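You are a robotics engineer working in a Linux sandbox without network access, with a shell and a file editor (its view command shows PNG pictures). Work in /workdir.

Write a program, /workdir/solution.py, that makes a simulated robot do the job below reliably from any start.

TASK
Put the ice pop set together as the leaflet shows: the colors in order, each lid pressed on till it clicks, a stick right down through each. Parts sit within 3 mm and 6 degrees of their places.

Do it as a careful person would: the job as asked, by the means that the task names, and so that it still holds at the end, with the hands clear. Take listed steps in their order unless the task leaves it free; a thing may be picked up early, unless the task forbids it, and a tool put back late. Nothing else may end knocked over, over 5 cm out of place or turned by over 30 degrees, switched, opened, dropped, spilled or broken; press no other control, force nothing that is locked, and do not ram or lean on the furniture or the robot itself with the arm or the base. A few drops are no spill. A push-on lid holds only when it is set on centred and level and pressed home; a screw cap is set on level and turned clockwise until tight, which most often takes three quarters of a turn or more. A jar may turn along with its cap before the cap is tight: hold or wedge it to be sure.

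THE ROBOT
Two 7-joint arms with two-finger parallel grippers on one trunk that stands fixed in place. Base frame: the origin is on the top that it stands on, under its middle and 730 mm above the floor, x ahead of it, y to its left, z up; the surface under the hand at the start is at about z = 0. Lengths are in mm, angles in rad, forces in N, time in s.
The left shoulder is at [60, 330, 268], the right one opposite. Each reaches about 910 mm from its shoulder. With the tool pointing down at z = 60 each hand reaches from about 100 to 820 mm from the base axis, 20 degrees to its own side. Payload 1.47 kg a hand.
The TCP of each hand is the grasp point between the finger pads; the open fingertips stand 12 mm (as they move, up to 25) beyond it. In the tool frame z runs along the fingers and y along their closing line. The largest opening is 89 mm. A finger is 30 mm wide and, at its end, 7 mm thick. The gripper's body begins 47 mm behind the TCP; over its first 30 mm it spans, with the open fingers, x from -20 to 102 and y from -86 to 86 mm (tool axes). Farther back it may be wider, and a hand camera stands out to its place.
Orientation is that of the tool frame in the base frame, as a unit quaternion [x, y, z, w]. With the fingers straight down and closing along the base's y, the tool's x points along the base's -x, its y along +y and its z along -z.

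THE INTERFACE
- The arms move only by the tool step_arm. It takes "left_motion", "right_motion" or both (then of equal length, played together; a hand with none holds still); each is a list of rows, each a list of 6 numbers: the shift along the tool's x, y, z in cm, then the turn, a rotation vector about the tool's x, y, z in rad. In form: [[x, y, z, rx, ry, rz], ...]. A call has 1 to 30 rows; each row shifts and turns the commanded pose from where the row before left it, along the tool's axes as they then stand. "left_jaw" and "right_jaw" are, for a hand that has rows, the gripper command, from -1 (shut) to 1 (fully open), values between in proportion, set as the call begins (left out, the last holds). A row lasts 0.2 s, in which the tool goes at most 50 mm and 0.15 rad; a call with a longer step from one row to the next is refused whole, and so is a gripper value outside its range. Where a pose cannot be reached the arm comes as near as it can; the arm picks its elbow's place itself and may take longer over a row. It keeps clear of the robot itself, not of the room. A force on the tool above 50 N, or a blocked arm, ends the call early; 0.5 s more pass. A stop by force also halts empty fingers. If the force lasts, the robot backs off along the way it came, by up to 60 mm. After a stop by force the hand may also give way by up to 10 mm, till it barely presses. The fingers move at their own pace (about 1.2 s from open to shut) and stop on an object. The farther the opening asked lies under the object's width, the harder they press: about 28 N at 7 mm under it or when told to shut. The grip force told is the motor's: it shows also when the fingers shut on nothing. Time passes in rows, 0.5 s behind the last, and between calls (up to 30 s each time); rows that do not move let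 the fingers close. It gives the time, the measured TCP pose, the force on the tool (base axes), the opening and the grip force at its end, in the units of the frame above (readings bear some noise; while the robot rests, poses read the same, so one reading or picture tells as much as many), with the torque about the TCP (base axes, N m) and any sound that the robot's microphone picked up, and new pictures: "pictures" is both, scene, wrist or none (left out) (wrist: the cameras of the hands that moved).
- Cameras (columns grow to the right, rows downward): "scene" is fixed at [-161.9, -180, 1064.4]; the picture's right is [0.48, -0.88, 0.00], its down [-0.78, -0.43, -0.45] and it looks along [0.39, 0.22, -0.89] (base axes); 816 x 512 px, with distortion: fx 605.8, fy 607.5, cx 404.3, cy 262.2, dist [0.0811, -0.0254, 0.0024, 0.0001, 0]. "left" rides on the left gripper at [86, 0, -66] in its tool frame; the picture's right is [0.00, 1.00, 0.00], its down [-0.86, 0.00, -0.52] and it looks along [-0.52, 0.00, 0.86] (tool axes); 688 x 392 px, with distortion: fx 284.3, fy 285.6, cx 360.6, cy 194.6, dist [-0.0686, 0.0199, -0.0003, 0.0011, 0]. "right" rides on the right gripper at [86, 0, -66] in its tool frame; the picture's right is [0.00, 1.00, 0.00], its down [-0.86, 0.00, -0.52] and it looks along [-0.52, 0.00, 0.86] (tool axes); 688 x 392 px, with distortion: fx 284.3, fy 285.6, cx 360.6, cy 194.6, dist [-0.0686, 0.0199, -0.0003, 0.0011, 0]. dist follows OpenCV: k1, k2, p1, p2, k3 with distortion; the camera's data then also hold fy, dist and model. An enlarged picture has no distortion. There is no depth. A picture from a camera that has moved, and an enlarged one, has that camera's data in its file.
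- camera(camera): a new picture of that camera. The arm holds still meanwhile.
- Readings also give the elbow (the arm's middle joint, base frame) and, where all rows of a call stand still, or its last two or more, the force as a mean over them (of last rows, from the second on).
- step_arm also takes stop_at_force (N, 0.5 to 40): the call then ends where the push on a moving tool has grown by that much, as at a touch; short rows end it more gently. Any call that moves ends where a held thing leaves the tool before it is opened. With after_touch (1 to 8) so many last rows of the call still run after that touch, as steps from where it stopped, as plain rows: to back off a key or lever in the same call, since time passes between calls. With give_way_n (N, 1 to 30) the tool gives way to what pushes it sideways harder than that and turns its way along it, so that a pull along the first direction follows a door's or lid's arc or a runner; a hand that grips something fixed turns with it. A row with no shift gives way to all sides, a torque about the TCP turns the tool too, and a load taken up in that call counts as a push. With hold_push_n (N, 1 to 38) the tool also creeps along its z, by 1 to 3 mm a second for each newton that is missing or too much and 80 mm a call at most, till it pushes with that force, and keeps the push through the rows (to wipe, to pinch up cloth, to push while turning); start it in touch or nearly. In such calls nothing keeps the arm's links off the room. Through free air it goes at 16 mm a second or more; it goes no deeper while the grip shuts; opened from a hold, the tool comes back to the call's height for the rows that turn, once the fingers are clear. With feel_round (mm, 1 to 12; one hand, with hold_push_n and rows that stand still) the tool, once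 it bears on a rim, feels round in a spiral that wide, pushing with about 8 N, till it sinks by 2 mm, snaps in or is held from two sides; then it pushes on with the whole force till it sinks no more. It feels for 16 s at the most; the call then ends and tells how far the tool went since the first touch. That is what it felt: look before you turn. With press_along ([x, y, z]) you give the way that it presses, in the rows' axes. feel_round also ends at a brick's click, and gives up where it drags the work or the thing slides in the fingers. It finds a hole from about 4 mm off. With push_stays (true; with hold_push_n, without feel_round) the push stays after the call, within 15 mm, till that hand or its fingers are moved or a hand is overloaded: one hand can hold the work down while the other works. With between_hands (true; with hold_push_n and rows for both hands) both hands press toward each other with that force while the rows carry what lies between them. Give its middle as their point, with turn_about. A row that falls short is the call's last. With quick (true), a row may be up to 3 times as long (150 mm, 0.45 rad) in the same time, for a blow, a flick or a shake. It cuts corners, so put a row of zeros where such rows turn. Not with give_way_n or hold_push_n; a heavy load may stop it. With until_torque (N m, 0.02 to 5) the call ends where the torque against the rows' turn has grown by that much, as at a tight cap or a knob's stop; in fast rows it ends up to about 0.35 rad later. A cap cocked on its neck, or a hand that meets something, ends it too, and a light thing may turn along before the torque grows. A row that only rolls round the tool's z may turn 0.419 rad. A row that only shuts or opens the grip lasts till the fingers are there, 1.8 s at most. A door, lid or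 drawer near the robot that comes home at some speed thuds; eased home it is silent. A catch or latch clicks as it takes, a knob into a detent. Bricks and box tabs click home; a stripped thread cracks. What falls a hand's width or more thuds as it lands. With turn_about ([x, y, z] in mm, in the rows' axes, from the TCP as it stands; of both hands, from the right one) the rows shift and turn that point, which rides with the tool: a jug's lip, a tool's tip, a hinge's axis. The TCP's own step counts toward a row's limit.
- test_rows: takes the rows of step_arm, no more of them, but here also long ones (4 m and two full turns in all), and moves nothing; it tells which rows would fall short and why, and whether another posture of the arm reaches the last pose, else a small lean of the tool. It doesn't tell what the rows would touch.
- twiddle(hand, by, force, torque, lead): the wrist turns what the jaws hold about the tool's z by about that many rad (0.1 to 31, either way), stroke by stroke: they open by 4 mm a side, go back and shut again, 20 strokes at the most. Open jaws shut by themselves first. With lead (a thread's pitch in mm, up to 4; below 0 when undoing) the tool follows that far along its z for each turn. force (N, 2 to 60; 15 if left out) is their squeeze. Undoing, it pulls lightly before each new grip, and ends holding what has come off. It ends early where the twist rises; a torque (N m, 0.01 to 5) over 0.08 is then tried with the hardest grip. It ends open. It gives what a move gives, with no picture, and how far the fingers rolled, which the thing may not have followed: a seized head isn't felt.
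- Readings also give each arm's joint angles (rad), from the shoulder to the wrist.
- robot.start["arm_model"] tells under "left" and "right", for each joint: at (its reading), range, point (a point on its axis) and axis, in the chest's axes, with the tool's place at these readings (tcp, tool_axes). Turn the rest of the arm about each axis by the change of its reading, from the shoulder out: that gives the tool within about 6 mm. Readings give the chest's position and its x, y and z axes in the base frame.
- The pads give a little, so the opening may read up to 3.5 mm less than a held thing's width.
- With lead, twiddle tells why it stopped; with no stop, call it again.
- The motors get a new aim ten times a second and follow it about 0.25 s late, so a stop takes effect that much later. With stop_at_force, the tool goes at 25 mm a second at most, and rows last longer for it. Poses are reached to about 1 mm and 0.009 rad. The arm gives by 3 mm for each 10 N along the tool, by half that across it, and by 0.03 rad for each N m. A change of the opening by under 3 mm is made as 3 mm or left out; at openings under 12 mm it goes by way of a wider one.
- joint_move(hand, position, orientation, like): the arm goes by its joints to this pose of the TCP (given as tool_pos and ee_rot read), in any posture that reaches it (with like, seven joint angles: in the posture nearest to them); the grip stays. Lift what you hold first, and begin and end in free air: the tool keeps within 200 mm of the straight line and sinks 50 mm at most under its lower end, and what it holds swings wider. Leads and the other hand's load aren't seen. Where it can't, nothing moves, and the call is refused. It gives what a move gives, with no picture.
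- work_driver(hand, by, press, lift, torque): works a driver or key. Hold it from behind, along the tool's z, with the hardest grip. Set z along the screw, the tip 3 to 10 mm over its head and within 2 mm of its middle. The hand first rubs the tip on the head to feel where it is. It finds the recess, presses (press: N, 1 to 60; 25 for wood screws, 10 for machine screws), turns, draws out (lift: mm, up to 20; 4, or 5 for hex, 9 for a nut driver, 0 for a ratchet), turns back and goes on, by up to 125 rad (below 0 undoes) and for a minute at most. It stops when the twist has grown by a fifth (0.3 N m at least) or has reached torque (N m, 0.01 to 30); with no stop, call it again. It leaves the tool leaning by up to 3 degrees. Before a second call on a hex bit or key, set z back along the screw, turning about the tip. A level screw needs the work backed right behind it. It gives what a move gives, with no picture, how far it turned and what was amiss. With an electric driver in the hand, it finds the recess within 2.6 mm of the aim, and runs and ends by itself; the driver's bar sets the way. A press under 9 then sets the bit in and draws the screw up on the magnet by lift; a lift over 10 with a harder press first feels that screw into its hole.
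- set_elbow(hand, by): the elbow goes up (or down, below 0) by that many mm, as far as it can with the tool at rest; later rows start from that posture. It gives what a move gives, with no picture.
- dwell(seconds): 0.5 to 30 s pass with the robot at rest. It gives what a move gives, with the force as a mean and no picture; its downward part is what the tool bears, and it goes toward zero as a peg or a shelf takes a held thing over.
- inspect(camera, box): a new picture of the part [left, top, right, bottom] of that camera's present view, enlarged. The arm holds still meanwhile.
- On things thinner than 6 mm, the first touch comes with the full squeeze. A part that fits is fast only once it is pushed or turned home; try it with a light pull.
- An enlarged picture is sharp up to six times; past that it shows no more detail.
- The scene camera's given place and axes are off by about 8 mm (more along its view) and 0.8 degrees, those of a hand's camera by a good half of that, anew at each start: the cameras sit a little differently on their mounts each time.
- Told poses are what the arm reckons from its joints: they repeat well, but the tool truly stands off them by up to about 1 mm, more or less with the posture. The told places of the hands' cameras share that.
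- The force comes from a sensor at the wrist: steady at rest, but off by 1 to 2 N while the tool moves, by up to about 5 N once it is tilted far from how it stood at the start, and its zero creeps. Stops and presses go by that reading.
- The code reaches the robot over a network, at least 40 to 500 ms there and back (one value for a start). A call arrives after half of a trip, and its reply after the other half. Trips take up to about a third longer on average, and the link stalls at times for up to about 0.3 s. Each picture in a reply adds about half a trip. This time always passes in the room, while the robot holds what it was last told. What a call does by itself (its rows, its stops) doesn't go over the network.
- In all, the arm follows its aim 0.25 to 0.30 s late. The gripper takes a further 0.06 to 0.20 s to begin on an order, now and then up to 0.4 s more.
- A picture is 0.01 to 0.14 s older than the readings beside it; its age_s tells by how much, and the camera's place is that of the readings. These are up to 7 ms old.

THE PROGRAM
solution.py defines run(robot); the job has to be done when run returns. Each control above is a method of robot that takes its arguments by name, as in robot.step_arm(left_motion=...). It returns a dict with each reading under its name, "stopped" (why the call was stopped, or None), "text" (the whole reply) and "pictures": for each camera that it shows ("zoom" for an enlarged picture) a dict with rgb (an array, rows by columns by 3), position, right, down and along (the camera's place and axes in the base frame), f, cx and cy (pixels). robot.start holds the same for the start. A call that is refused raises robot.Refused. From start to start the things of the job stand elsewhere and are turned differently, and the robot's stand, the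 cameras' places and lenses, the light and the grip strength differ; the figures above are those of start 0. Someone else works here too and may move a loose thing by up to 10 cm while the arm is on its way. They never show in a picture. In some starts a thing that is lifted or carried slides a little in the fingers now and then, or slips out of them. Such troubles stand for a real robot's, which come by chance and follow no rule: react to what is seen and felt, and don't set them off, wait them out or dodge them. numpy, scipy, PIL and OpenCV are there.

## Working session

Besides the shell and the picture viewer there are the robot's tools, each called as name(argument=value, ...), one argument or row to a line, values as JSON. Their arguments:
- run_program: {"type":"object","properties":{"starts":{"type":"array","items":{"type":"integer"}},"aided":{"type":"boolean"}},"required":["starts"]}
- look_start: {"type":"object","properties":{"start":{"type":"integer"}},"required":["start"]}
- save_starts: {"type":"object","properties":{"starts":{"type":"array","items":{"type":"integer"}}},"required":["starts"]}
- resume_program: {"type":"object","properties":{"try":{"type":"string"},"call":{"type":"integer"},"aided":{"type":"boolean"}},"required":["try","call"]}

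Start 0 reads:
time_s: 0.0
left_tool_pos: [441.9, 340.8, 242.6]
left_ee_rot: [0.0, 1.0, -0.001, -0.001]
left_contact_force: [0.0, 0.0, 0.0]
left_ft_torque: [0.0, 0.0, 0.0]
left_finger_gap: 88.8
left_grasp_force: 0.2
left_joint angles: [-1.068, -0.515, 0.894, 2.288, 0.422, 1.227, 2.747]
left_elbow: [40.2, 209.1, 539.0]
right_tool_pos: [488.1, -90.0, 292.9]
right_ee_rot: [0.0, 1.0, 0.0, 0.0]
right_contact_force: [0.0, 0.0, 0.0]
right_ft_torque: [0.0, 0.0, 0.0]
right_finger_gap: 88.8
right_grasp_force: 0.0
right_joint angles: [0.347, 0.04, 0.166, 1.808, -0.007, 1.293, -2.625]
right_elbow: [116.9, -300.0, 559.0]
chest position: [-0.0, -0.0, 268.0]
chest axes: [[1.0, 0.0, 0.0], [0.0, 1.0, 0.0], [0.0, 0.0, 1.0]]
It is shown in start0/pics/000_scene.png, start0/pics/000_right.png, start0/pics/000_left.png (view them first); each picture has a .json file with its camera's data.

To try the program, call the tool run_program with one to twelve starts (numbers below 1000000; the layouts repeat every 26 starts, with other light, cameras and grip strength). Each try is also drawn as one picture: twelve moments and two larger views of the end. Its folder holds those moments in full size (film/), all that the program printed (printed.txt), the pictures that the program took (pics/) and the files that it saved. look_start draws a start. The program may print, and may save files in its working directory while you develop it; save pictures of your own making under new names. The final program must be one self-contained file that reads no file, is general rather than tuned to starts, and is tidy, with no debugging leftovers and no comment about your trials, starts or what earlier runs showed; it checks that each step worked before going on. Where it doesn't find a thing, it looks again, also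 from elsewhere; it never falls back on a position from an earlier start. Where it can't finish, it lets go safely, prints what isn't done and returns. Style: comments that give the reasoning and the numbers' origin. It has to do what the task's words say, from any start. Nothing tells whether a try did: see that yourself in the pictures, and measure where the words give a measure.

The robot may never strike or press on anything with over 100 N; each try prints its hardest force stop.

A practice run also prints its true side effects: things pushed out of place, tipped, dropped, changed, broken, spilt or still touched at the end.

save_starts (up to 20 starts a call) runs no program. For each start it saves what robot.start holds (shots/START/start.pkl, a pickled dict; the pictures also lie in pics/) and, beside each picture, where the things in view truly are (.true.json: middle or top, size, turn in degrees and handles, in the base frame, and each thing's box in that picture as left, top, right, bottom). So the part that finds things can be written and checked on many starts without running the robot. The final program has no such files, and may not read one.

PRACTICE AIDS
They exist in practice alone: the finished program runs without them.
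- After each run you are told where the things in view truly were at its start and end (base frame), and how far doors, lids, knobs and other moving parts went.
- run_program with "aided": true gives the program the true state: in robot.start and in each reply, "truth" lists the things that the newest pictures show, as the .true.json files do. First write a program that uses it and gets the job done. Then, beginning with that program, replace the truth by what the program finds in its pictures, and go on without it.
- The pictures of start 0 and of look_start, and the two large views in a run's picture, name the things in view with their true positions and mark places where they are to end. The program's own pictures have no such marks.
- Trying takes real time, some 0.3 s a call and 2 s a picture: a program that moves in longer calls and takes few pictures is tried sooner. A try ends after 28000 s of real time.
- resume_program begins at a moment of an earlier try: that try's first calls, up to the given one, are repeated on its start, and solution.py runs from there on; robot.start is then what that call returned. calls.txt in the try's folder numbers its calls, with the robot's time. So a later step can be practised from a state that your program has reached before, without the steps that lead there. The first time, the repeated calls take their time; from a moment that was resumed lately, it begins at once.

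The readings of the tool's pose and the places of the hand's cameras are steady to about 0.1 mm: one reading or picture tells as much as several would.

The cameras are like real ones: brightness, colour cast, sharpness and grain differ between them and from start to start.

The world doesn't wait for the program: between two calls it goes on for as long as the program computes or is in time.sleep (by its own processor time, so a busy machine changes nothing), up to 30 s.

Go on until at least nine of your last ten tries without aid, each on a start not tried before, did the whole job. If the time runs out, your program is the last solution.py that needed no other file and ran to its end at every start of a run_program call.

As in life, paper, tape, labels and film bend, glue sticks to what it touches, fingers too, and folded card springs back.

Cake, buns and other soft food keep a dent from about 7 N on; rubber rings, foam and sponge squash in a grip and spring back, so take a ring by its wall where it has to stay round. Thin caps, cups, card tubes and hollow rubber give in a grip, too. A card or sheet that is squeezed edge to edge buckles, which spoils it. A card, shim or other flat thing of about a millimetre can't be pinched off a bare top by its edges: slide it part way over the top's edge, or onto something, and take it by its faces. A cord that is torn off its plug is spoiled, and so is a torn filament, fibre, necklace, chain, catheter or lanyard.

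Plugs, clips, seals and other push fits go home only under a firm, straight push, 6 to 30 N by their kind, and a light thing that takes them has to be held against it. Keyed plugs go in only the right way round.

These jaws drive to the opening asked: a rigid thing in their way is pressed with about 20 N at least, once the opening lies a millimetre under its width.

```bash
cd /workdir; ls -laR . | head -50; for f in start0/pics/*.json; do echo $f; cat $f; echo; done; nproc; python3 -c "import cv2, scipy, numpy; print(cv2.__version__, scipy.__version__, numpy.__version__)"; python3 --version
```

```text
.:
total 16
drwxr-xr-x  4 agent agent 4096 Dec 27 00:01 .
drwxr-xr-x 22 root  root  4096 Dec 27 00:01 ..
drwxr-xr-x  2 agent agent 4096 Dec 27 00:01 pics
drwxr-xr-x  3 agent agent 4096 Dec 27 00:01 start0

./pics:
total 8
drwxr-xr-x 2 agent agent 4096 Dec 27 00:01 .
drwxr-xr-x 4 agent agent 4096 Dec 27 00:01 ..

./start0:
total 12
drwxr-xr-x 3 agent agent 4096 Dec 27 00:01 .
drwxr-xr-x 4 agent agent 4096 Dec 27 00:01 ..
drwxr-xr-x 2 agent agent 4096 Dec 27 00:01 pics

./start0/pics:
total 1276
drwxr-xr-x 2 agent agent   4096 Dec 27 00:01 .
drwxr-xr-x 3 agent agent   4096 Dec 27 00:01 ..
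-rw-r--r-- 1 agent agent    273 Jan  1  1970 000_left.json
-rw-r--r-- 1 agent agent 319820 Jan  1  1970 000_left.png
-rw-r--r-- 1 agent agent    270 Jan  1  1970 000_right.json
-rw-r--r-- 1 agent agent 329225 Jan  1  1970 000_right.png
-rw-r--r-- 1 agent agent    276 Jan  1  1970 000_scene.json
-rw-r--r-- 1 agent agent 630241 Jan  1  1970 000_scene.png
start0/pics/000_left.json
{"position": [355.3, 340.3, 309.9], "right": [0.0022, 1.0, -0.0009], "down": [0.8561, -0.0013, 0.5169], "along": [0.5169, -0.0019, -0.8561], "f": 284.3, "cx": 360.6, "cy": 194.6, "fy": 285.6, "dist": [-0.0686, 0.0199, -0.0003, 0.0011, 0], "model": "radial", "age_s": 0.119}
start0/pics/000_right.json
{"position": [401.2, -90.4, 359.7], "right": [0.001, 1.0, 0.0012], "down": [0.8551, -0.0016, 0.5184], "along": [0.5184, 0.0005, -0.8551], "f": 284.3, "cx": 360.6, "cy": 194.6, "fy": 285.6, "dist": [-0.0686, 0.0199, -0.0003, 0.0011, 0], "model": "radial", "age_s": 0.123}
start0/pics/000_scene.json
{"position": [-161.9, -180.0, 1064.4], "right": [0.4809, -0.8768, 0.0], "down": [-0.7839, -0.4299, -0.4479], "along": [0.3927, 0.2154, -0.8941], "f": 605.8, "cx": 404.3, "cy": 262.2, "fy": 607.5, "dist": [0.0811, -0.0254, 0.0024, 0.0001, 0], "model": "radial", "age_s": 0.128}
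2
4.12.0 1.16.1 2.3.5
Python 3.13.15
```

View /workdir/start0/pics/000_scene.png

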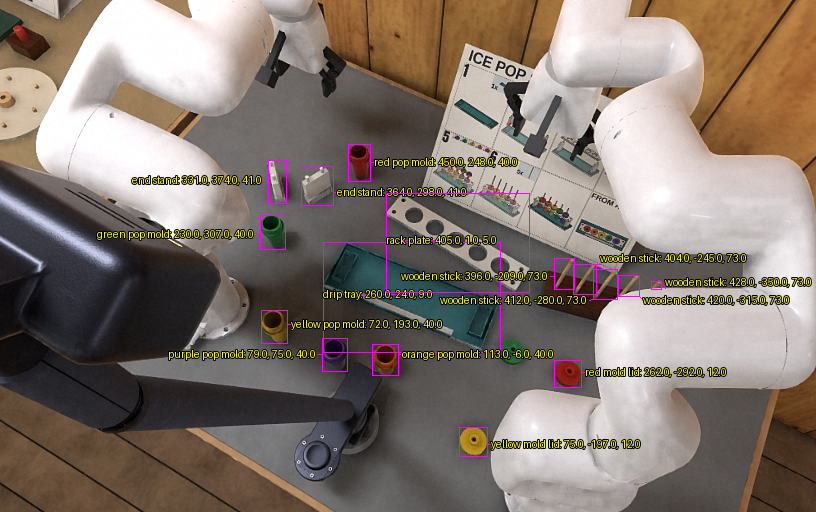

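View /workdir/start0/pics/000_right.png

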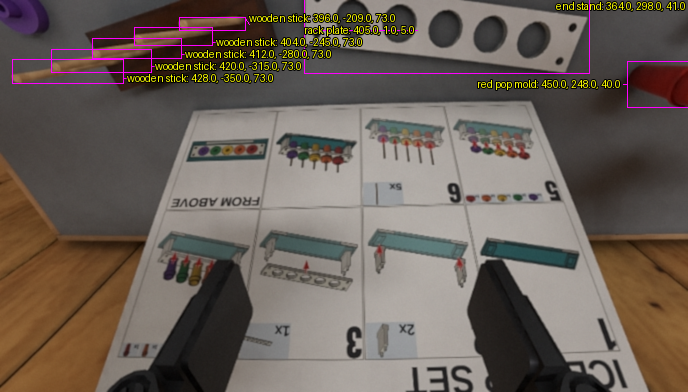

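View /workdir/start0/pics/000_left.png

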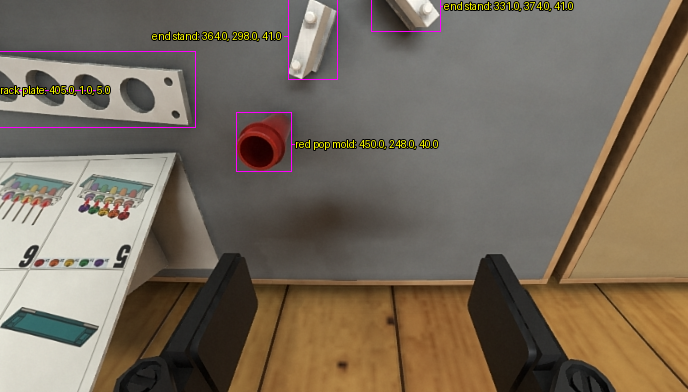

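save_starts(
  starts=[0,1,2,3,4,5,6,7,8,9,10,11,12],
)

```text
shots/0: start.pkl, pics/000_scene.true.json, pics/000_right.true.json, pics/000_left.true.json
shots/1: start.pkl, pics/000_scene.true.json, pics/000_right.true.json, pics/000_left.true.json
shots/2: start.pkl, pics/000_scene.true.json, pics/000_right.true.json, pics/000_left.true.json
shots/3: start.pkl, pics/000_scene.true.json, pics/000_right.true.json, pics/000_left.true.json
shots/4: start.pkl, pics/000_scene.true.json, pics/000_right.true.json, pics/000_left.true.json
shots/5: start.pkl, pics/000_scene.true.json, pics/000_right.true.json, pics/000_left.true.json
shots/6: start.pkl, pics/000_scene.true.json, pics/000_right.true.json, pics/000_left.true.json
shots/7: start.pkl, pics/000_scene.true.json, pics/000_right.true.json, pics/000_left.true.json
shots/8: start.pkl, pics/000_scene.true.json, pics/000_right.true.json, pics/000_left.true.json
shots/9: start.pkl, pics/000_scene.true.json, pics/000_right.true.json, pics/000_left.true.json
shots/10: start.pkl, pics/000_scene.true.json, pics/000_right.true.json, pics/000_left.true.json
shots/11: start.pkl, pics/000_scene.true.json, pics/000_right.true.json, pics/000_left.true.json
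shots/12: start.pkl, pics/000_scene.true.json, pics/000_right.true.json, pics/000_left.true.json
```

look_start(
  start=1,
)

```text
time_s: 0.0
left_tool_pos: [410.5, 492.5, 340.8]
left_ee_rot: [0.0, 1.0, 0.0, 0.0]
left_contact_force: [0.0, 0.0, 0.0]
left_ft_torque: [0.0, 0.0, 0.0]
left_finger_gap: 88.7
left_grasp_force: 0.1
left_joint angles: [-0.782, -0.328, 0.288, 2.033, 0.093, 1.424, 2.62]
left_elbow: [36.9, 287.0, 562.0]
right_tool_pos: [463.1, 6.0, 298.9]
right_ee_rot: [0.0, 1.0, 0.0, 0.0]
right_contact_force: [0.0, 0.0, 0.0]
right_ft_torque: [0.0, 0.0, 0.0]
right_finger_gap: 88.7
right_grasp_force: 0.0
right_joint angles: [0.525, 0.159, 0.187, 1.648, -0.031, 1.337, -2.426]
right_elbow: [138.8, -272.9, 548.9]
chest position: [0.2, 0.0, 268.0]
chest axes: [[1.0, 0.0, 0.0], [0.0, 1.0, 0.0], [0.0, 0.0, 1.0]]
pictures: runs/002_start1/pics/000_scene.png, runs/002_start1/pics/000_right.png, runs/002_start1/pics/000_left.png
```

```bash
cd /workdir; ls shots/0 shots/0/pics; cat shots/0/pics/000_scene.true.json; python3 -c "
import pickle
d=pickle.load(open('shots/0/start.pkl','rb'))
for k,v in d.items():
    if k=='pictures':
        for c,p in v.items(): print(c,{a:(b if a!='rgb' else b.shape) for a,b in p.items()})
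    else: print(k,repr(v))
"
```

```text
shots/0:
pics
start.pkl

shots/0/pics:
000_left.json
000_left.png
000_left.true.json
000_right.json
000_right.png
000_right.true.json
000_scene.json
000_scene.png
000_scene.true.json
{"time_s": 0.0, "things": [{"name": "drip tray", "centre": [260.0, 24.0, 9.0], "size": [320.0, 100.0, 18.0], "yaw": -84.0, "tilt": 0, "foot_top_z": [0.0, 18.0], "box": [323, 242, 500, 352]}, {"name": "end stand", "centre": [331.0, 374.0, 41.0], "size": [20.0, 56.0, 82.0], "yaw": 134.0, "tilt": 0, "foot_top_z": [0.0, 82.0], "box": [268, 160, 286, 203]}, {"name": "end stand", "centre": [364.0, 298.0, 41.0], "size": [20.0, 56.0, 82.0], "yaw": 67.0, "tilt": 0, "foot_top_z": [0.0, 82.0], "box": [301, 166, 333, 205]}, {"name": "rack plate", "centre": [405.0, 1.0, 5.0], "size": [300.0, 56.0, 10.0], "yaw": -95.0, "tilt": 0, "foot_top_z": [0.0, 10.0], "box": [386, 193, 529, 292]}, {"name": "red pop mold", "centre": [450.0, 248.0, 40.0], "size": [43.0, 43.0, 80.0], "yaw": 85.0, "tilt": 0, "foot_top_z": [0.0, 80.0], "box": [348, 144, 370, 181]}, {"name": "wooden stick", "centre": [396.0, -209.0, 73.0], "size": [6.0, 6.0, 135.0], "yaw": -77.0, "tilt": 2, "foot_top_z": [5.0, 140.0], "box": [554, 258, 574, 289]}, {"name": "orange pop mold", "centre": [113.0, -6.0, 40.0], "size": [43.0, 43.0, 80.0], "yaw": -36.0, "tilt": 0, "foot_top_z": [0.0, 80.0], "box": [372, 344, 398, 375]}, {"name": "wooden stick", "centre": [404.0, -245.0, 73.0], "size": [6.0, 6.0, 135.0], "yaw": -77.0, "tilt": 2, "foot_top_z": [5.0, 140.0], "box": [573, 264, 596, 294]}, {"name": "yellow pop mold", "centre": [72.0, 193.0, 40.0], "size": [43.0, 43.0, 80.0], "yaw": 96.0, "tilt": 0, "foot_top_z": [0.0, 80.0], "box": [261, 310, 287, 343]}, {"name": "wooden stick", "centre": [412.0, -280.0, 73.0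], "size": [6.0, 6.0, 135.0], "yaw": -77.0, "tilt": 2, "foot_top_z": [5.0, 140.0], "box": [593, 269, 617, 299]}, {"name": "green pop mold", "centre": [230.0, 307.0, 40.0], "size": [43.0, 43.0, 80.0], "yaw": 94.0, "tilt": 0, "foot_top_z": [0.0, 80.0], "box": [260, 215, 285, 249]}, {"name": "wooden stick", "centre": [420.0, -315.0, 73.0], "size": [6.0, 6.0, 135.0], "yaw": -77.0, "tilt": 2, "foot_top_z": [5.0, 140.0], "box": [618, 275, 639, 296]}, {"name": "purple pop mold", "centre": [79.0, 75.0, 40.0], "size": [43.0, 43.0, 80.0], "yaw": -40.0, "tilt": 0, "foot_top_z": [0.0, 80.0], "box": [322, 338, 347, 371]}, {"name": "wooden stick", "centre": [428.0, -350.0, 73.0], "size": [6.0, 6.0, 135.0], "yaw": -77.0, "tilt": 2, "foot_top_z": [5.0, 140.0], "box": [651, 281, 661, 289]}, {"name": "red mold lid", "centre": [262.0, -292.0, 12.0], "size": [44.0, 44.0, 24.0], "yaw": -73.0, "tilt": 0, "foot_top_z": [0.0, 24.0], "box": [554, 360, 581, 387]}, {"name": "yellow mold lid", "centre": [75.0, -197.0, 12.0], "size": [44.0, 44.0, 24.0], "yaw": -99.0, "tilt": 0, "foot_top_z": [0.0, 24.0], "box": [459, 427, 487, 456]}]}stopped None
text 'time_s: 0.0\nleft_tool_pos: [441.9, 340.8, 242.6]\nleft_ee_rot: [0.0, 1.0, -0.001, -0.001]\nleft_contact_force: [0.0, 0.0, 0.0]\nleft_ft_torque: [0.0, 0.0, 0.0]\nleft_finger_gap: 88.8\nleft_grasp_force: 0.2\nleft_joint angles: [-1.068, -0.515, 0.894, 2.288, 0.422, 1.227, 2.747]\nleft_elbow: [40.2, 209.1, 539.0]\nright_tool_pos: [488.1, -90.0, 292.9]\nright_ee_rot: [0.0, 1.0, 0.0, 0.0]\nright_contact_force: [0.0, 0.0, 0.0]\nright_ft_torque: [0.0, 0.0, 0.0]\nright_finger_gap: 88.8\nright_grasp_force: 0.0\nright_joint angles: [0.347, 0.04, 0.166, 1.808, -0.007, 1.293, -2.625]\nright_elbow: [116.9, -300.0, 559.0]\nchest position: [-0.0, -0.0, 268.0]\nchest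 axes: [[1.0, 0.0, 0.0], [0.0, 1.0, 0.0], [0.0, 0.0, 1.0]]'
time_s 0.0
left_tool_pos [441.9, 340.8, 242.6]
left_ee_rot [0.0, 1.0, -0.001, -0.001]
left_contact_force [0.0, 0.0, 0.0]
left_ft_torque [0.0, 0.0, 0.0]
left_finger_gap 88.8
left_grasp_force 0.2
left_joint angles [-1.068, -0.515, 0.894, 2.288, 0.422, 1.227, 2.747]
left_elbow [40.2, 209.1, 539.0]
right_tool_pos [488.1, -90.0, 292.9]
right_ee_rot [0.0, 1.0, 0.0, 0.0]
right_contact_force [0.0, 0.0, 0.0]
right_ft_torque [0.0, 0.0, 0.0]
right_finger_gap 88.8
right_grasp_force 0.0
right_joint angles [0.347, 0.04, 0.166, 1.808, -0.007, 1.293, -2.625]
right_elbow [116.9, -300.0, 559.0]
chest position [-0.0, -0.0, 268.0]
chest axes [[1.0, 0.0, 0.0], [0.0, 1.0, 0.0], [0.0, 0.0, 1.0]]
scene {'position': array([-161.9, -180. , 1064.4]), 'right': array([ 0.4809, -0.8768,  0.    ]), 'down': array([-0.7839, -0.4299, -0.4479]), 'along': array([ 0.3927,  0.2154, -0.8941]), 'f': 605.8, 'cx': 404.3, 'cy': 262.2, 'fy': 607.5, 'dist': array([ 0.0811, -0.0254,  0.0024,  0.0001,  0.    ]), 'model': 'radial', 'age_s': 0.128, 'rgb': (512, 816, 3)}
right {'position': array([401.2, -90.4, 359.7]), 'right': array([0.001 , 1.    , 0.0012]), 'down': array([ 0.8551, -0.0016,  0.5184]), 'along': array([ 5.184e-01,  5.000e-04, -8.551e-01]), 'f': 284.3, 'cx': 360.6, 'cy': 194.6, 'fy': 285.6, 'dist': array([-0.0686,  0.0199, -0.0003,  0.0011,  0.    ]), 'model': 'radial', 'age_s': 0.123, 'rgb': (392, 688, 3)}
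left {'position': array([355.3, 340.3, 309.9]), 'right': array([ 2.2e-03,  1.0e+00, -9.0e-04]), 'down': array([ 0.8561, -0.0013,  0.5169]), 'along': array([ 0.5169, -0.0019, -0.8561]), 'f': 284.3, 'cx': 360.6, 'cy': 194.6, 'fy': 285.6, 'dist': array([-0.0686,  0.0199, -0.0003,  0.0011,  0.    ]), 'model': 'radial', 'age_s': 0.119, 'rgb': (392, 688, 3)}
arm_model {'left': {'at': [-1.06779, -0.51452, 0.89413, 2.28743, 0.42167, 1.22662, 2.7475], 'range': [[-3.05433, 3.05433], [-2.02458, 2.05949], [-3.05433, 3.05433], [-0.05236, 3.15905], [-3.05433, 3.05433], [-1.65806, 3.10669], [-3.05433, 3.05433]], 'point': [[60.0, 330.0, 0.0], [60.0, 330.0, 0.0], [-9.5, 203.7, 255.1], [40.1, 209.0, 271.3], [372.1, 312.3, 221.6], [372.1, 312.3, 221.6], [442.1, 341.2, 124.4]], 'axis': [[0.0, 0.0, -1.0], [-0.8761, 0.4821, 0.0], [0.2372, 0.4312, -0.8705], [-0.2214, 0.8965, 0.3837], [-0.869, -0.3599, 0.3395], [-0.3831, 0.9237, -0.0014], [0.0015, 0.0021, 1.0]], 'slides': [False, False, False, False, False, False, False], 'tcp': [441.9, 340.9, -25.4], 'tool_axes': [[-1.0, 0.0009, 0.0015], [0.0009, 1.0, -0.0021], [-0.0015, -0.0021, -1.0]]}, 'right': {'at': [0.34784, 0.04014, 0.1665, 1.80834, -0.00733, 1.29364, -2.62515], 'range': [[-3.05433, 3.05433], [-2.02458, 2.05949], [-3.05433, 3.05433], [-0.05236, 3.15905], [-3.05433, 3.05433], [-1.65806, 3.10669], [-3.05433, 3.05433]], 'point': [[60.0, -330.0, 0.0], [60.0, -330.0, 0.0], [71.0, -326.0, 292.8], [116.7, -300.2, 290.7], [421.9, -127.6, 271.6], [421.9, -127.6, 271.6], [488.1, -90.1, 174.6]], 'axis': [[0.0, 0.0, 1.0], [-0.3408, 0.9401, 0.0], [0.0377, 0.0137, 0.9992], [-0.4918, 0.8707, 0.0067], [0.8366, 0.4747, -0.2735], [-0.4936, 0.8697, -0.0005], [0.0004, -0.0003, -1.0]], 'slides': [False, False, False, False, False, False, False], 'tcp': [488.1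, -90.2, 24.8], 'tool_axes': [[-1.0, 0.0001, -0.0004], [0.0001, 1.0, -0.0003], [0.0004, -0.0003, -1.0]]}}
```

View /workdir/runs/002_start1/pics/000_scene.png

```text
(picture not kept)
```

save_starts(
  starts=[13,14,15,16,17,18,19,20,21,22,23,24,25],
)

```text
shots/13: start.pkl, pics/000_scene.true.json, pics/000_right.true.json, pics/000_left.true.json
shots/14: start.pkl, pics/000_scene.true.json, pics/000_right.true.json, pics/000_left.true.json
shots/15: start.pkl, pics/000_scene.true.json, pics/000_right.true.json, pics/000_left.true.json
shots/16: start.pkl, pics/000_scene.true.json, pics/000_right.true.json, pics/000_left.true.json
shots/17: start.pkl, pics/000_scene.true.json, pics/000_right.true.json, pics/000_left.true.json
shots/18: start.pkl, pics/000_scene.true.json, pics/000_right.true.json, pics/000_left.true.json
shots/19: start.pkl, pics/000_scene.true.json, pics/000_right.true.json, pics/000_left.true.json
shots/20: start.pkl, pics/000_scene.true.json, pics/000_right.true.json, pics/000_left.true.json
shots/21: start.pkl, pics/000_scene.true.json, pics/000_right.true.json, pics/000_left.true.json
shots/22: start.pkl, pics/000_scene.true.json, pics/000_right.true.json, pics/000_left.true.json
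shots/23: start.pkl, pics/000_scene.true.json, pics/000_right.true.json, pics/000_left.true.json
shots/24: start.pkl, pics/000_scene.true.json, pics/000_right.true.json, pics/000_left.true.json
shots/25: start.pkl, pics/000_scene.true.json, pics/000_right.true.json, pics/000_left.true.json
```

```bash
cd /workdir; mkdir -p tmp; cat > tmp/mont.py <<'E'
import pickle, numpy as np, cv2, json
for part,(a,b) in enumerate([(0,9),(9,18),(18,26)]):
    ims=[]
    for s in range(a,b):
        d=pickle.load(open(f'shots/{s}/start.pkl','rb'))
        im=d['pictures']['scene']['rgb']
        p=d['pictures']['scene']
        print(s,im.shape,p['position'],p['along'],p['f'],d['pictures']['left']['rgb'].shape,d['pictures']['left']['f'],d['pictures']['right']['f'],d['pictures']['left']['dist'][:2],d['left_tool_pos'],d['right_tool_pos'],d['chest position'])
        im=cv2.resize(im,(640,400)).copy()
        cv2.putText(im,str(s),(10,30),0,1,(255,255,0),2)
        ims.append(im)
    while len(ims)<9: ims.append(ims[0]*0)
    M=np.vstack([np.hstack(ims[i*3:i*3+3]) for i in range(3)])
    cv2.imwrite(f'tmp/m{part}.png',M[:,:,::-1])
E
python3 tmp/mont.py
```

```text
0 (512, 816, 3) [-161.9 -180.  1064.4] [ 0.3927  0.2154 -0.8941] 605.8 (392, 688, 3) 284.3 284.3 [-0.0686  0.0199] [441.9, 340.8, 242.6] [488.1, -90.0, 292.9] [-0.0, -0.0, 268.0]
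1 (512, 816, 3) [-38.  901.4 341. ] [ 0.5158 -0.8126 -0.2715] 679.9 (392, 688, 3) 284.3 284.3 [-0.0686  0.0199] [410.5, 492.5, 340.8] [463.1, 6.0, 298.9] [0.2, 0.0, 268.0]
2 (512, 816, 3) [ -73.4   46.9 1115.9] [ 0.2999 -0.0523 -0.9525] 688.3 (392, 688, 3) 284.3 284.3 [-0.0686  0.0199] [393.8, 241.9, 322.3] [436.1, -155.6, 300.8] [-0.2, 0.1, 267.9]
3 (512, 816, 3) [ 329.9 -968.6  558.2] [ 0.0468  0.8463 -0.5307] 533.0 (392, 688, 3) 284.3 284.3 [-0.0686  0.0199] [379.2, 98.0, 324.9] [469.8, -358.6, 289.6] [-0.0, 0.1, 267.9]
4 (512, 816, 3) [  86.9 1034.3  510.7] [ 0.1399 -0.8825 -0.4489] 636.4 (392, 688, 3) 284.3 284.3 [-0.0686  0.0199] [430.2, 475.2, 284.1] [459.7, 54.1, 253.9] [-0.0, 0.1, 267.7]
5 (512, 816, 3) [153.7 849.7 387.6] [ 0.0157 -0.9513 -0.308 ] 688.3 (392, 688, 3) 284.3 284.3 [-0.0686  0.0199] [444.1, 128.4, 288.6] [393.9, -243.0, 339.3] [0.1, 0.0, 268.0]
6 (512, 816, 3) [  653.9 -1000.7   351.9] [-0.324   0.9018 -0.286 ] 674.8 (392, 688, 3) 284.3 284.3 [-0.0686  0.0199] [462.6, 23.0, 278.9] [409.6, -321.8, 338.6] [-0.1, 0.0, 267.9]
7 (512, 816, 3) [   56.9 -1064.9   499.9] [ 0.1233  0.8988 -0.4206] 654.5 (392, 688, 3) 284.3 284.3 [-0.0686  0.0199] [360.2, 153.3, 315.6] [448.4, -115.3, 262.8] [0.2, 0.1, 268.0]
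8 (512, 816, 3) [ -581.6 -2193.1   754.1] [ 0.3379  0.8997 -0.2761] 688.3 (392, 688, 3) 284.3 284.3 [-0.0686  0.0199] [388.6, 47.0, 314.0] [415.6, -337.3, 299.5] [-0.1, -0.0, 268.1]
9 (512, 816, 3) [  77.8 -714.7  469.8] [ 0.3448  0.8278 -0.4425] 612.5 (392, 688, 3) 284.3 284.3 [-0.0686  0.0199] [388.7, 504.3, 277.6] [384.3, 75.4, 325.0] [-0.1, -0.0, 268.0]
10 (512, 816, 3) [ -365.9 -1677.6   596.8] [ 0.3631  0.887  -0.2852] 688.3 (392, 688, 3) 284.3 284.3 [-0.0686  0.0199] [378.4, 99.3, 322.5] [433.9, -262.5, 292.3] [-0.0, -0.1, 268.0]
11 (512, 816, 3) [  42.6  -99.6 1099.9] [ 0.1544  0.0271 -0.9876] 529.5 (392, 688, 3) 284.3 284.3 [-0.0686  0.0199] [425.2, 182.6, 294.5] [549.5, -330.3, 216.0] [-0.0, -0.1, 268.0]
12 (512, 816, 3) [  731.4 -1082.9   317.4] [-0.3758  0.8961 -0.236 ] 653.3 (392, 688, 3) 284.3 284.3 [-0.0686  0.0199] [460.0, -47.8, 213.4] [392.8, -506.3, 319.3] [-0.0, -0.1, 268.1]
13 (512, 816, 3) [ -746.7 -2016.6   526.1] [ 0.4467  0.8769 -0.1776] 688.3 (392, 688, 3) 284.3 284.3 [-0.0686  0.0199] [353.6, 356.3, 323.6] [388.4, -48.8, 286.7] [0.1, 0.1, 268.0]
14 (512, 816, 3) [ 166.4 1058.9  438.3] [ 0.0839 -0.9205 -0.3817] 659.9 (392, 688, 3) 284.3 284.3 [-0.0686  0.0199] [355.6, 533.0, 340.1] [387.3, 55.5, 302.8] [-0.0, -0.0, 267.9]
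15 (512, 816, 3) [ -64.8 1214.3  644.9] [ 0.2524 -0.8629 -0.4378] 688.3 (392, 688, 3) 284.3 284.3 [-0.0686  0.0199] [376.9, 338.9, 310.5] [462.7, 2.0, 243.5] [0.0, 0.2, 267.8]
16 (512, 816, 3) [  81.5 1100.4  432.6] [ 0.1525 -0.9222 -0.3553] 688.3 (392, 688, 3) 284.3 284.3 [-0.0686  0.0199] [346.0, 406.7, 343.3] [385.8, 67.9, 319.2] [-0.1, 0.1, 268.0]
17 (512, 816, 3) [-117.6   85.1 1047.4] [ 0.3073 -0.0821 -0.9481] 625.7 (392, 688, 3) 284.3 284.3 [-0.0686  0.0199] [455.4, 421.1, 234.4] [388.0, -57.2, 284.2] [-0.1, -0.1, 268.1]
18 (512, 816, 3) [  611.  -1040.6   483.1] [-0.3046  0.8338 -0.4604] 578.6 (392, 688, 3) 284.3 284.3 [-0.0686  0.0199] [461.8, -32.4, 339.8] [409.3, -497.5, 338.9] [-0.1, -0.0, 268.0]
19 (512, 816, 3) [  12.4  137.9 1095.4] [ 0.199  -0.1629 -0.9664] 451.0 (392, 688, 3) 284.3 284.3 [-0.0686  0.0199] [410.8, 213.8, 258.1] [421.3, -191.9, 285.4] [-0.1, -0.0, 268.0]
20 (512, 816, 3) [ -170.1 -1241.2   455.3] [ 0.3637  0.8861 -0.2874] 688.3 (392, 688, 3) 284.3 284.3 [-0.0686  0.0199] [419.0, 196.8, 257.1] [432.4, -165.1, 256.1] [0.1, -0.2, 267.9]
21 (512, 816, 3) [ -152.7 -1081.    438.1] [ 0.3308  0.8598 -0.389 ] 616.2 (392, 688, 3) 284.3 284.3 [-0.0686  0.0199] [389.5, 39.4, 331.2] [376.1, -269.7, 343.6] [-0.1, -0.0, 267.9]
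22 (512, 816, 3) [ -73.8 1055.7  517. ] [ 0.2839 -0.8548 -0.4344] 653.7 (392, 688, 3) 284.3 284.3 [-0.0686  0.0199] [428.4, 477.2, 258.0] [542.8, 27.2, 239.1] [-0.0, 0.1, 268.1]
23 (512, 816, 3) [  93.5 -945.5  548.7] [ 0.2525  0.8216 -0.5111] 554.9 (392, 688, 3) 284.3 284.3 [-0.0686  0.0199] [394.3, 329.0, 317.4] [453.4, -90.7, 264.2] [0.0, -0.1, 268.1]
24 (512, 816, 3) [-659.7  969.2  578.5] [ 0.7088 -0.6189 -0.3386] 688.3 (392, 688, 3) 284.3 284.3 [-0.0686  0.0199] [282.9, 421.1, 283.8] [460.4, 48.6, 272.7] [0.1, -0.0, 267.9]
25 (512, 816, 3) [ -57.8 1256.9  553.4] [ 0.2596 -0.9008 -0.3481] 688.3 (392, 688, 3) 284.3 284.3 [-0.0686  0.0199] [433.9, 471.7, 256.8] [462.5, -15.4, 285.3] [-0.2, 0.2, 268.1]
```

View /workdir/tmp/m0.png

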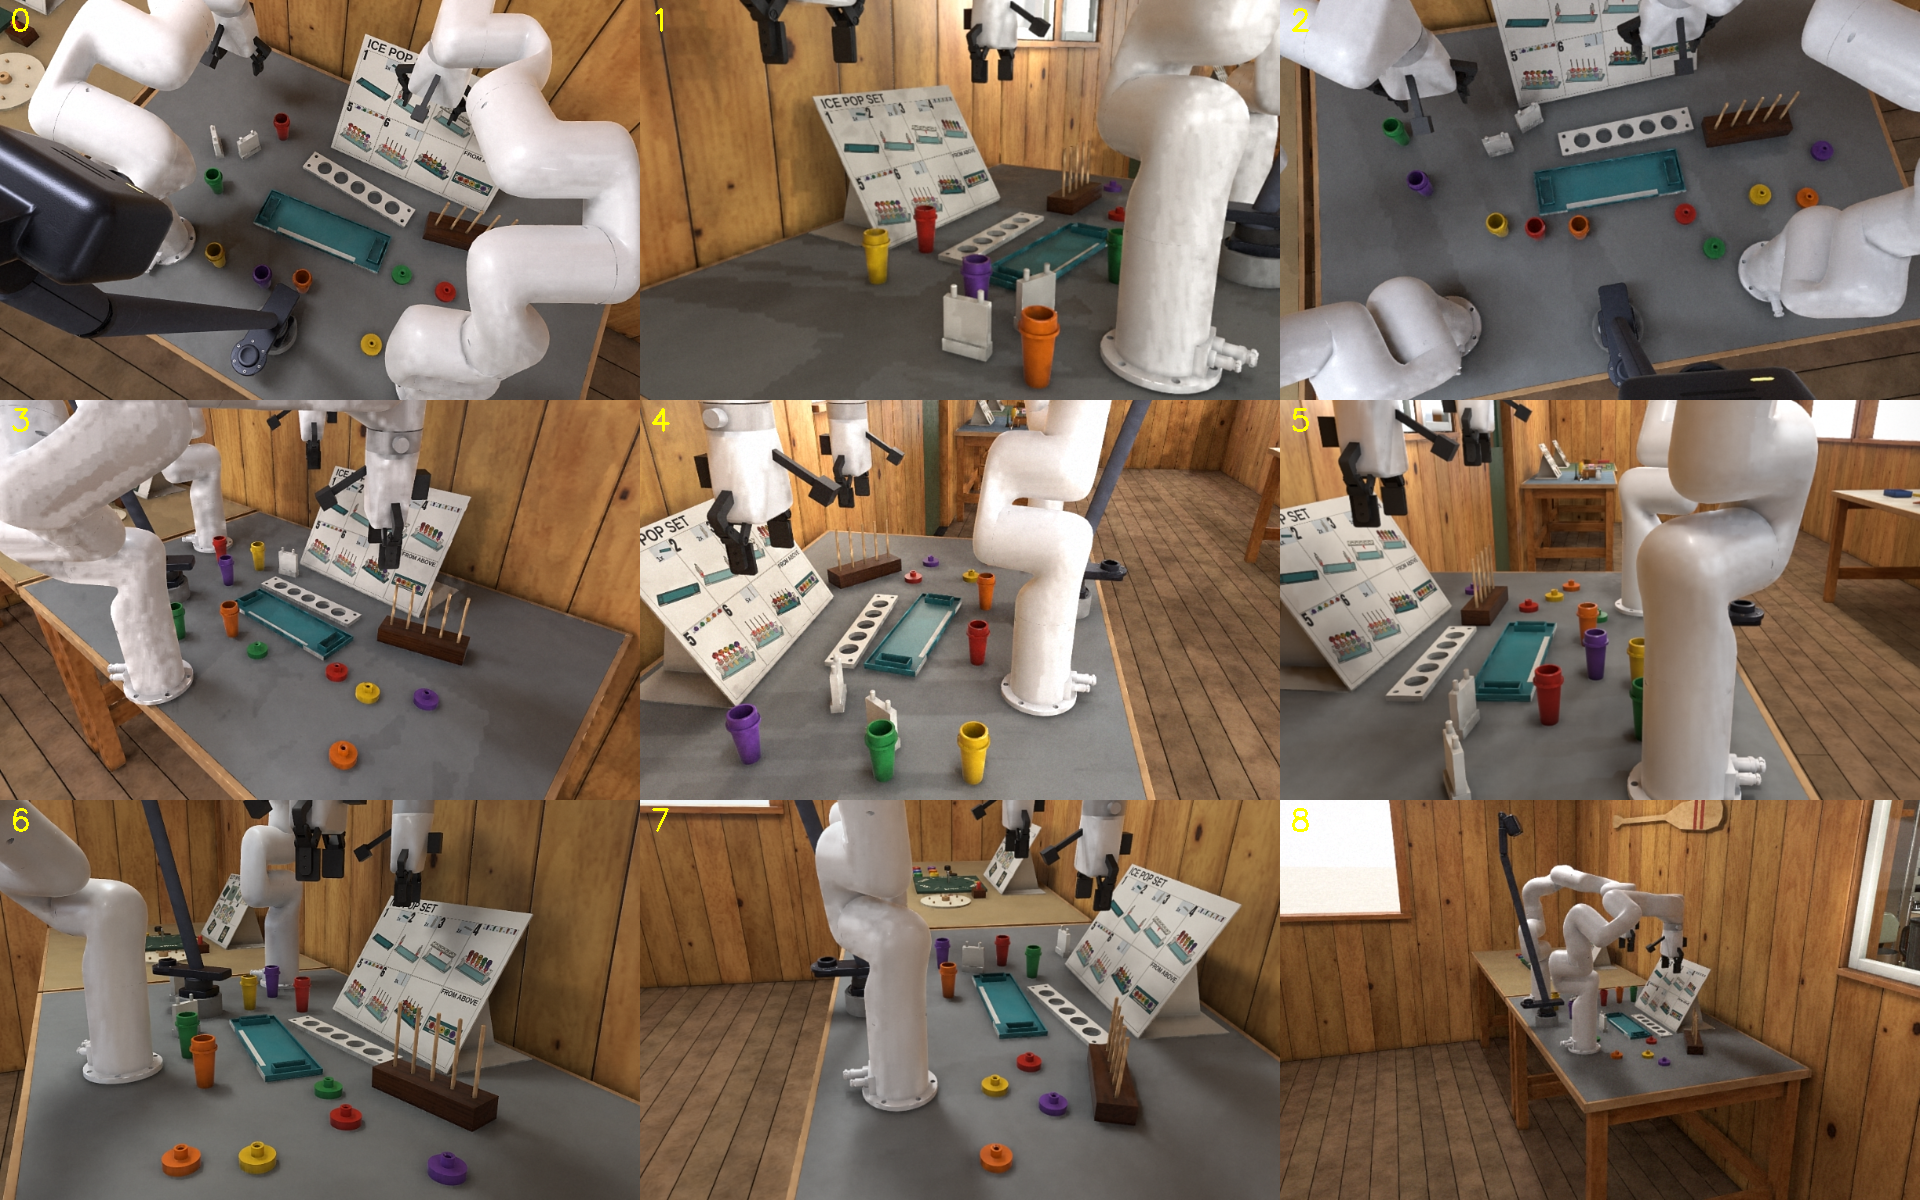

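```bash
cd /workdir; cat > tmp/lay.py <<'E'
import json, glob, numpy as np, pickle
L={}
for s in range(26):
    T={}
    for c in ['scene','left','right']:
        for t in json.load(open(f'shots/{s}/pics/000_{c}.true.json'))['things']:
            T[(t['name'],tuple(t['centre']))]=t
    L[s]=list(T.values())
    out=[]
    for (n,c),t in sorted(T.items()):
        nn=n.replace(' pop mold','M').replace(' mold lid','L').replace('wooden ','').replace('drip ','').replace('end ','').replace('rack ','')
        out.append(f"{nn}({c[0]:.0f},{c[1]:.0f}"+(f",{t['yaw']:.0f}" if nn in('tray','stand','plate') else '')+")")
    print(s,' '.join(out))
pickle.dump(L,open('tmp/lay.pkl','wb'))
print({(t['name'],tuple(t['size'])) for s in L for t in L[s]})
print({k for s in L for t in L[s] for k in t})
E
python3 tmp/lay.py; python3 -c "import matplotlib; print(matplotlib.__version__)"; pip list 2>/dev/null | head -50
```

```text
0 tray(260,24,-84) stand(331,374,134) stand(364,298,67) greenM(230,307) orangeM(113,-6) purpleM(79,75) plate(405,1,-95) redL(262,-292) redM(450,248) stick(396,-209) stick(404,-245) stick(412,-280) stick(420,-315) stick(428,-350) yellowL(75,-197) yellowM(72,193)
1 tray(286,97,-95) stand(210,334,157) stand(250,435,-83) greenM(165,139) orangeM(157,443) purpleL(347,-412) purpleM(289,350) plate(416,67,-91) redL(260,-182) redM(489,193) stick(379,-314) stick(380,-278) stick(380,-242) stick(381,-206) stick(381,-170) yellowM(475,338)
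2 tray(310,-40,-90) stand(426,184,6) stand(479,110,-156) greenM(487,393) orangeL(199,-449) orangeM(207,42) purpleM(359,352) plate(421,-98,-87) redL(209,-187) redM(219,128) stick(383,-435) stick(383,-399) stick(384,-363) stick(384,-327) stick(384,-291) yellowM(241,204)
3 tray(307,-136,-46) stand(309,113,-120) greenM(64,-181) orangeL(398,-526) orangeM(181,-179) purpleM(143,63) plate(359,-41,-44) redL(406,-328) redM(107,199) stick(541,-204) stick(572,-222) stick(604,-240) stick(635,-258) stick(666,-276) yellowL(459,-389) yellowM(222,150)
4 tray(307,155,-97) stand(285,488,-124) stand(383,409,-165) greenM(265,552) orangeM(183,21) purpleM(457,548) plate(419,161,90) redL(382,-107) redM(174,251) stick(464,-170) stick(487,-142) stick(510,-114) stick(533,-86) stick(556,-58) yellowL(236,-138) yellowM(145,537)
5 tray(304,-42,-92) stand(317,330,-154) stand(341,195,-10) greenM(95,216) orangeL(232,-483) orangeM(179,-108) purpleM(163,33) plate(445,-35,87) redL(320,-318) redM(226,176) stick(412,-377) stick(414,-341) stick(415,-305) stick(417,-270) stick(418,-234) yellowM(92,74)
6 tray(244,-138,-50) stand(-118,86,8) stand(54,-137,163) greenM(128,-240) orangeL(317,-541) orangeM(223,-337) purpleM(92,196) plate(358,-60,-34) redL(469,-372) redM(212,104) stick(506,-227) stick(538,-245) stick(570,-262) stick(601,-279) stick(633,-296) yellowM(89,74)
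7 tray(309,-21,-89) stand(268,192,-111) stand(544,290,-174) greenM(413,136) orangeL(185,-521) orangeM(185,39) purpleM(191,225) plate(431,-92,-80) redL(294,-285) redM(354,229) stick(388,-444) stick(399,-410) stick(410,-376) stick(420,-341) stick(431,-307) yellowL(218,-351)
8 tray(318,-136,-90) stand(172,142,-57) stand(204,-154,1) greenM(507,213) orangeL(146,-450) orangeM(432,216) purpleM(131,43) plate(421,-168,-89) redL(336,-353) redM(339,191) stick(445,-507) stick(460,-474) stick(475,-441) stick(490,-409) stick(505,-376) yellowM(96,198)
9 tray(310,60,-90) stand(135,241,-82) stand(322,286,121) greenM(427,327) orangeL(199,-201) orangeM(346,535) purpleM(513,346) plate(466,76,-83) redL(308,-193) redM(216,483) stick(409,-302) stick(426,-270) stick(442,-238) stick(459,-206) stick(475,-174) yellowM(231,347)
10 tray(356,-145,-91) stand(120,97,-126) stand(467,-72,34) greenM(492,238) orangeL(181,-540) orangeM(451,98) purpleM(328,185) plate(112,-112,-93) redL(294,-384) redM(463,17) stick(417,-399) stick(422,-434) stick(428,-470) stick(433,-506) stick(439,-541) yellowL(309,-452)
11 tray(238,-47,99) stand(72,244,60) stand(407,264,-60) greenM(178,354) orangeL(329,-503) orangeM(310,325) purpleM(333,189) plate(453,35,90) redL(427,-243) redM(248,224) stick(405,-449) stick(410,-413) stick(414,-377) stick(419,-342) stick(423,-306) yellowM(86,92)
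12 tray(358,-146,-49) stand(158,12,33) stand(522,-48,-154) greenM(108,127) orangeL(483,-589) orangeM(280,-306) purpleM(22,-129) plate(473,-100,-42) redL(521,-334) redM(139,-216) stick(666,-200) stick(697,-219) stick(728,-237) stick(759,-255) stick(790,-274) yellowM(210,145)
13 tray(200,-12,-67) stand(289,358,-101) stand(373,216,168) greenM(155,398) orangeL(300,-529) purpleM(246,197) plate(393,-39,-80) redL(328,-257) redM(454,282) stick(413,-238) stick(417,-274) stick(421,-310) stick(425,-345) stick(429,-381) yellowL(218,-320) yellowM(319,443)
14 tray(303,174,97) stand(97,444,177) stand(316,400,-141) greenM(395,586) orangeL(115,-131) orangeM(97,563) purpleM(433,508) plate(445,130,-96) redL(342,-118) redM(240,544) stick(426,-213) stick(432,-177) stick(437,-142) stick(443,-106) stick(449,-71) yellowM(511,418)
15 tray(293,56,-84) stand(165,3,-164) stand(500,355,26) greenM(296,271) orangeM(91,456) purpleM(385,469) plate(434,108,86) redL(305,-221) redM(161,226) stick(426,-244) stick(436,-210) stick(446,-175) stick(456,-141) stick(466,-106) yellowL(329,-314) yellowM(369,339)
16 tray(297,119,-101) stand(346,355,-44) stand(553,415,-17) greenL(129,44) greenM(494,142) orangeM(169,242) purpleM(433,417) plate(420,160,-90) redL(281,-98) redM(244,465) stick(379,-239) stick(380,-203) stick(380,-167) stick(380,-131) stick(381,-95) yellowM(176,585)
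17 tray(303,-24,-86) stand(472,229,-130) greenL(180,-224) orangeM(186,-18) purpleL(171,-358) purpleM(165,179) plate(464,-19,-85) redL(303,-309) redM(344,420) stick(438,-351) stick(451,-318) stick(465,-285) stick(478,-251) stick(492,-218) yellowL(200,-287) yellowM(269,192)
18 tray(382,-154,-46) stand(45,-151,-47) greenM(299,180) orangeL(547,-561) orangeM(198,-150) purpleM(113,-195) plate(460,-84,-43) redL(561,-343) redM(197,62) stick(616,-258) stick(639,-286) stick(661,-314) stick(684,-343) stick(706,-371) yellowL(414,-505) yellowM(137,174)
19 tray(313,-119,-92) stand(449,87,45) stand(502,-147,-7) greenM(148,-102) orangeL(208,-561) orangeM(432,248) purpleM(150,211) plate(434,-123,-87) redL(410,-404) redM(224,125) stick(509,-329) stick(510,-365) stick(512,-401) stick(513,-437) stick(514,-473) yellowM(301,348)
20 tray(284,-53,-101) stand(135,466,-152) stand(177,-92,-2) greenM(97,122) orangeL(114,-470) orangeM(92,213) purpleM(590,250) plate(412,-54,90) redL(244,-277) redM(454,213) stick(436,-331) stick(436,-295) stick(436,-259) stick(437,-403) stick(437,-367) yellowL(309,-358)
21 tray(288,-162,-95) stand(90,224,99) stand(347,244,96) greenM(360,181) orangeL(181,-663) orangeM(261,152) purpleM(494,138) plate(420,-74,-82) redL(309,-451) redM(56,-117) stick(403,-375) stick(410,-410) stick(418,-445) stick(425,-480) stick(433,-515) yellowL(223,-482)
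22 tray(191,148,98) stand(173,387,-83) stand(255,446,-171) greenM(439,471) orangeM(388,624) purpleM(325,311) plate(403,172,-89) redL(286,-89) redM(263,531) stick(443,-189) stick(444,-153) stick(444,-117) stick(444,-81) stick(444,-45) yellowL(272,-201) yellowM(70,535)
23 tray(321,-33,-91) stand(187,10,-152) stand(437,209,164) greenM(168,377) orangeL(216,-495) orangeM(171,90) purpleM(320,205) plate(445,-40,-92) redL(326,-241) redM(451,423) stick(410,-265) stick(418,-300) stick(427,-335) stick(436,-370) stick(445,-405) yellowM(184,162)
24 tray(313,80,-93) stand(388,295,27) stand(402,-69,172) greenM(250,550) orangeL(280,-362) orangeM(192,71) purpleM(464,326) plate(473,-29,-89) redL(285,-209) redM(138,148) stick(389,-166) stick(390,-202) stick(391,-238) stick(392,-274) stick(393,-310) yellowM(229,359)
25 tray(327,73,82) stand(199,-18,79) stand(351,289,69) greenM(448,175) orangeM(229,-151) purpleM(447,383) plate(451,-67,-87) redL(325,-260) redM(243,467) stick(401,-400) stick(402,-364) stick(402,-328) stick(402,-292) stick(403,-256) yellowL(290,-352) yellowM(200,178)
{('drip tray', (320.0, 100.0, 18.0)), ('green mold lid', (44.0, 44.0, 24.0)), ('red pop mold', (43.0, 43.0, 80.0)), ('orange mold lid', (44.0, 44.0, 24.0)), ('rack plate', (300.0, 56.0, 10.0)), ('purple pop mold', (43.0, 43.0, 80.0)), ('yellow mold lid', (44.0, 44.0, 24.0)), ('green pop mold', (43.0, 43.0, 80.0)), ('wooden stick', (6.0, 6.0, 135.0)), ('orange pop mold', (43.0, 43.0, 80.0)), ('yellow pop mold', (43.0, 43.0, 80.0)), ('end stand', (20.0, 56.0, 82.0)), ('red mold lid', (44.0, 44.0, 24.0)), ('purple mold lid', (44.0, 44.0, 24.0))}
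{'centre', 'tilt', 'yaw', 'foot_top_z', 'box', 'name', 'size'}Traceback (most recent call last):
  File "<string>", line 1, in <module>
    import matplotlib; print(matplotlib.__version__)
    ^^^^^^^^^^^^^^^^^
ModuleNotFoundError: No module named 'matplotlib'
```

```bash
cd /workdir; cat > lib0.py <<'E'
import numpy as np, pickle, json
from scipy.spatial.transform import Rotation as Rot
def down(yaw_deg, tilt_deg=0):
    """tool pointing down; yaw 0: closing along base y, camera toward -x. tilt>0: camera looks steeper"""
    return Rot.from_euler('z',yaw_deg,degrees=True)*Rot.from_quat([0,1,0,0])*Rot.from_euler('y',tilt_deg,degrees=True)
class Arm:
    def __init__(s,robot):
        s.r=robot; s.last=robot.start
    def pose(s,h): return np.array(s.last[h+'_tool_pos'],float),Rot.from_quat(s.last[h+'_ee_rot'])
    def rows(s,h,p,R,step=45,rstep=0.14,frm=None):
        p0,R0=frm or s.pose(h); p=np.array(p,float)
        rv=(R0.inv()*R).as_rotvec()
        n=max(1,int(np.ceil(max(np.linalg.norm(p-p0)/step,np.linalg.norm(rv)/rstep))))
        out=[]
        for i in range(n):
            Ri=R0*Rot.from_rotvec(rv*i/n)
            out.append([float(v) for v in list(Ri.inv().apply((p-p0)/n)/10)+list(rv/n)])
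        return out
    def go(s,h,p,R=None,jaw=None,step=45,**k):
        R=R if R is not None else s.pose(h)[1]
        rows=s.rows(h,p,R,step)
        while rows:
            a={h+'_motion':rows[:30]}; rows=rows[30:]
            if jaw is not None: a[h+'_jaw']=jaw
            s.last=s.r.step_arm(**a,**k)
            if s.last['stopped']: break
        pp,RR=s.pose(h)
        print(f"t={s.last['time_s']} {h} go {np.round(p,1)} -> {pp} dR {np.degrees((R.inv()*RR).magnitude()):.2f} F {s.last[h+'_contact_force']} gap {s.last[h+'_finger_gap']} g {s.last[h+'_grasp_force']} {s.last['stopped']}")
        return s.last
E
cat > probe.py <<'E'
def run(robot):
    A=Arm(robot)
    print(robot.start.get('truth'))
    r=robot.inspect(camera='right',box=[100,80,400,250]); print(r['text']); print({k:(v if k!='rgb' else v.shape) for k,v in r['pictures']['zoom'].items()})
    A.go('right',[400,0,300],down(0,-20),pictures='wrist')
    print(A.last['text']); print(A.last.keys())
    A.go('right',[480,0,260],down(0,-25),pictures='wrist')
    A.go('right',[430,0,330],down(0,0),pictures='wrist')
    A.go('right',[330,0,330],down(0,25),pictures='wrist')
    A.go('right',[400,0,300],down(0,25),pictures='wrist')
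    r=robot.camera(camera='scene'); print(r['text'])
E
cat lib0.py probe.py > solution.py
```

```text
(no output)
```

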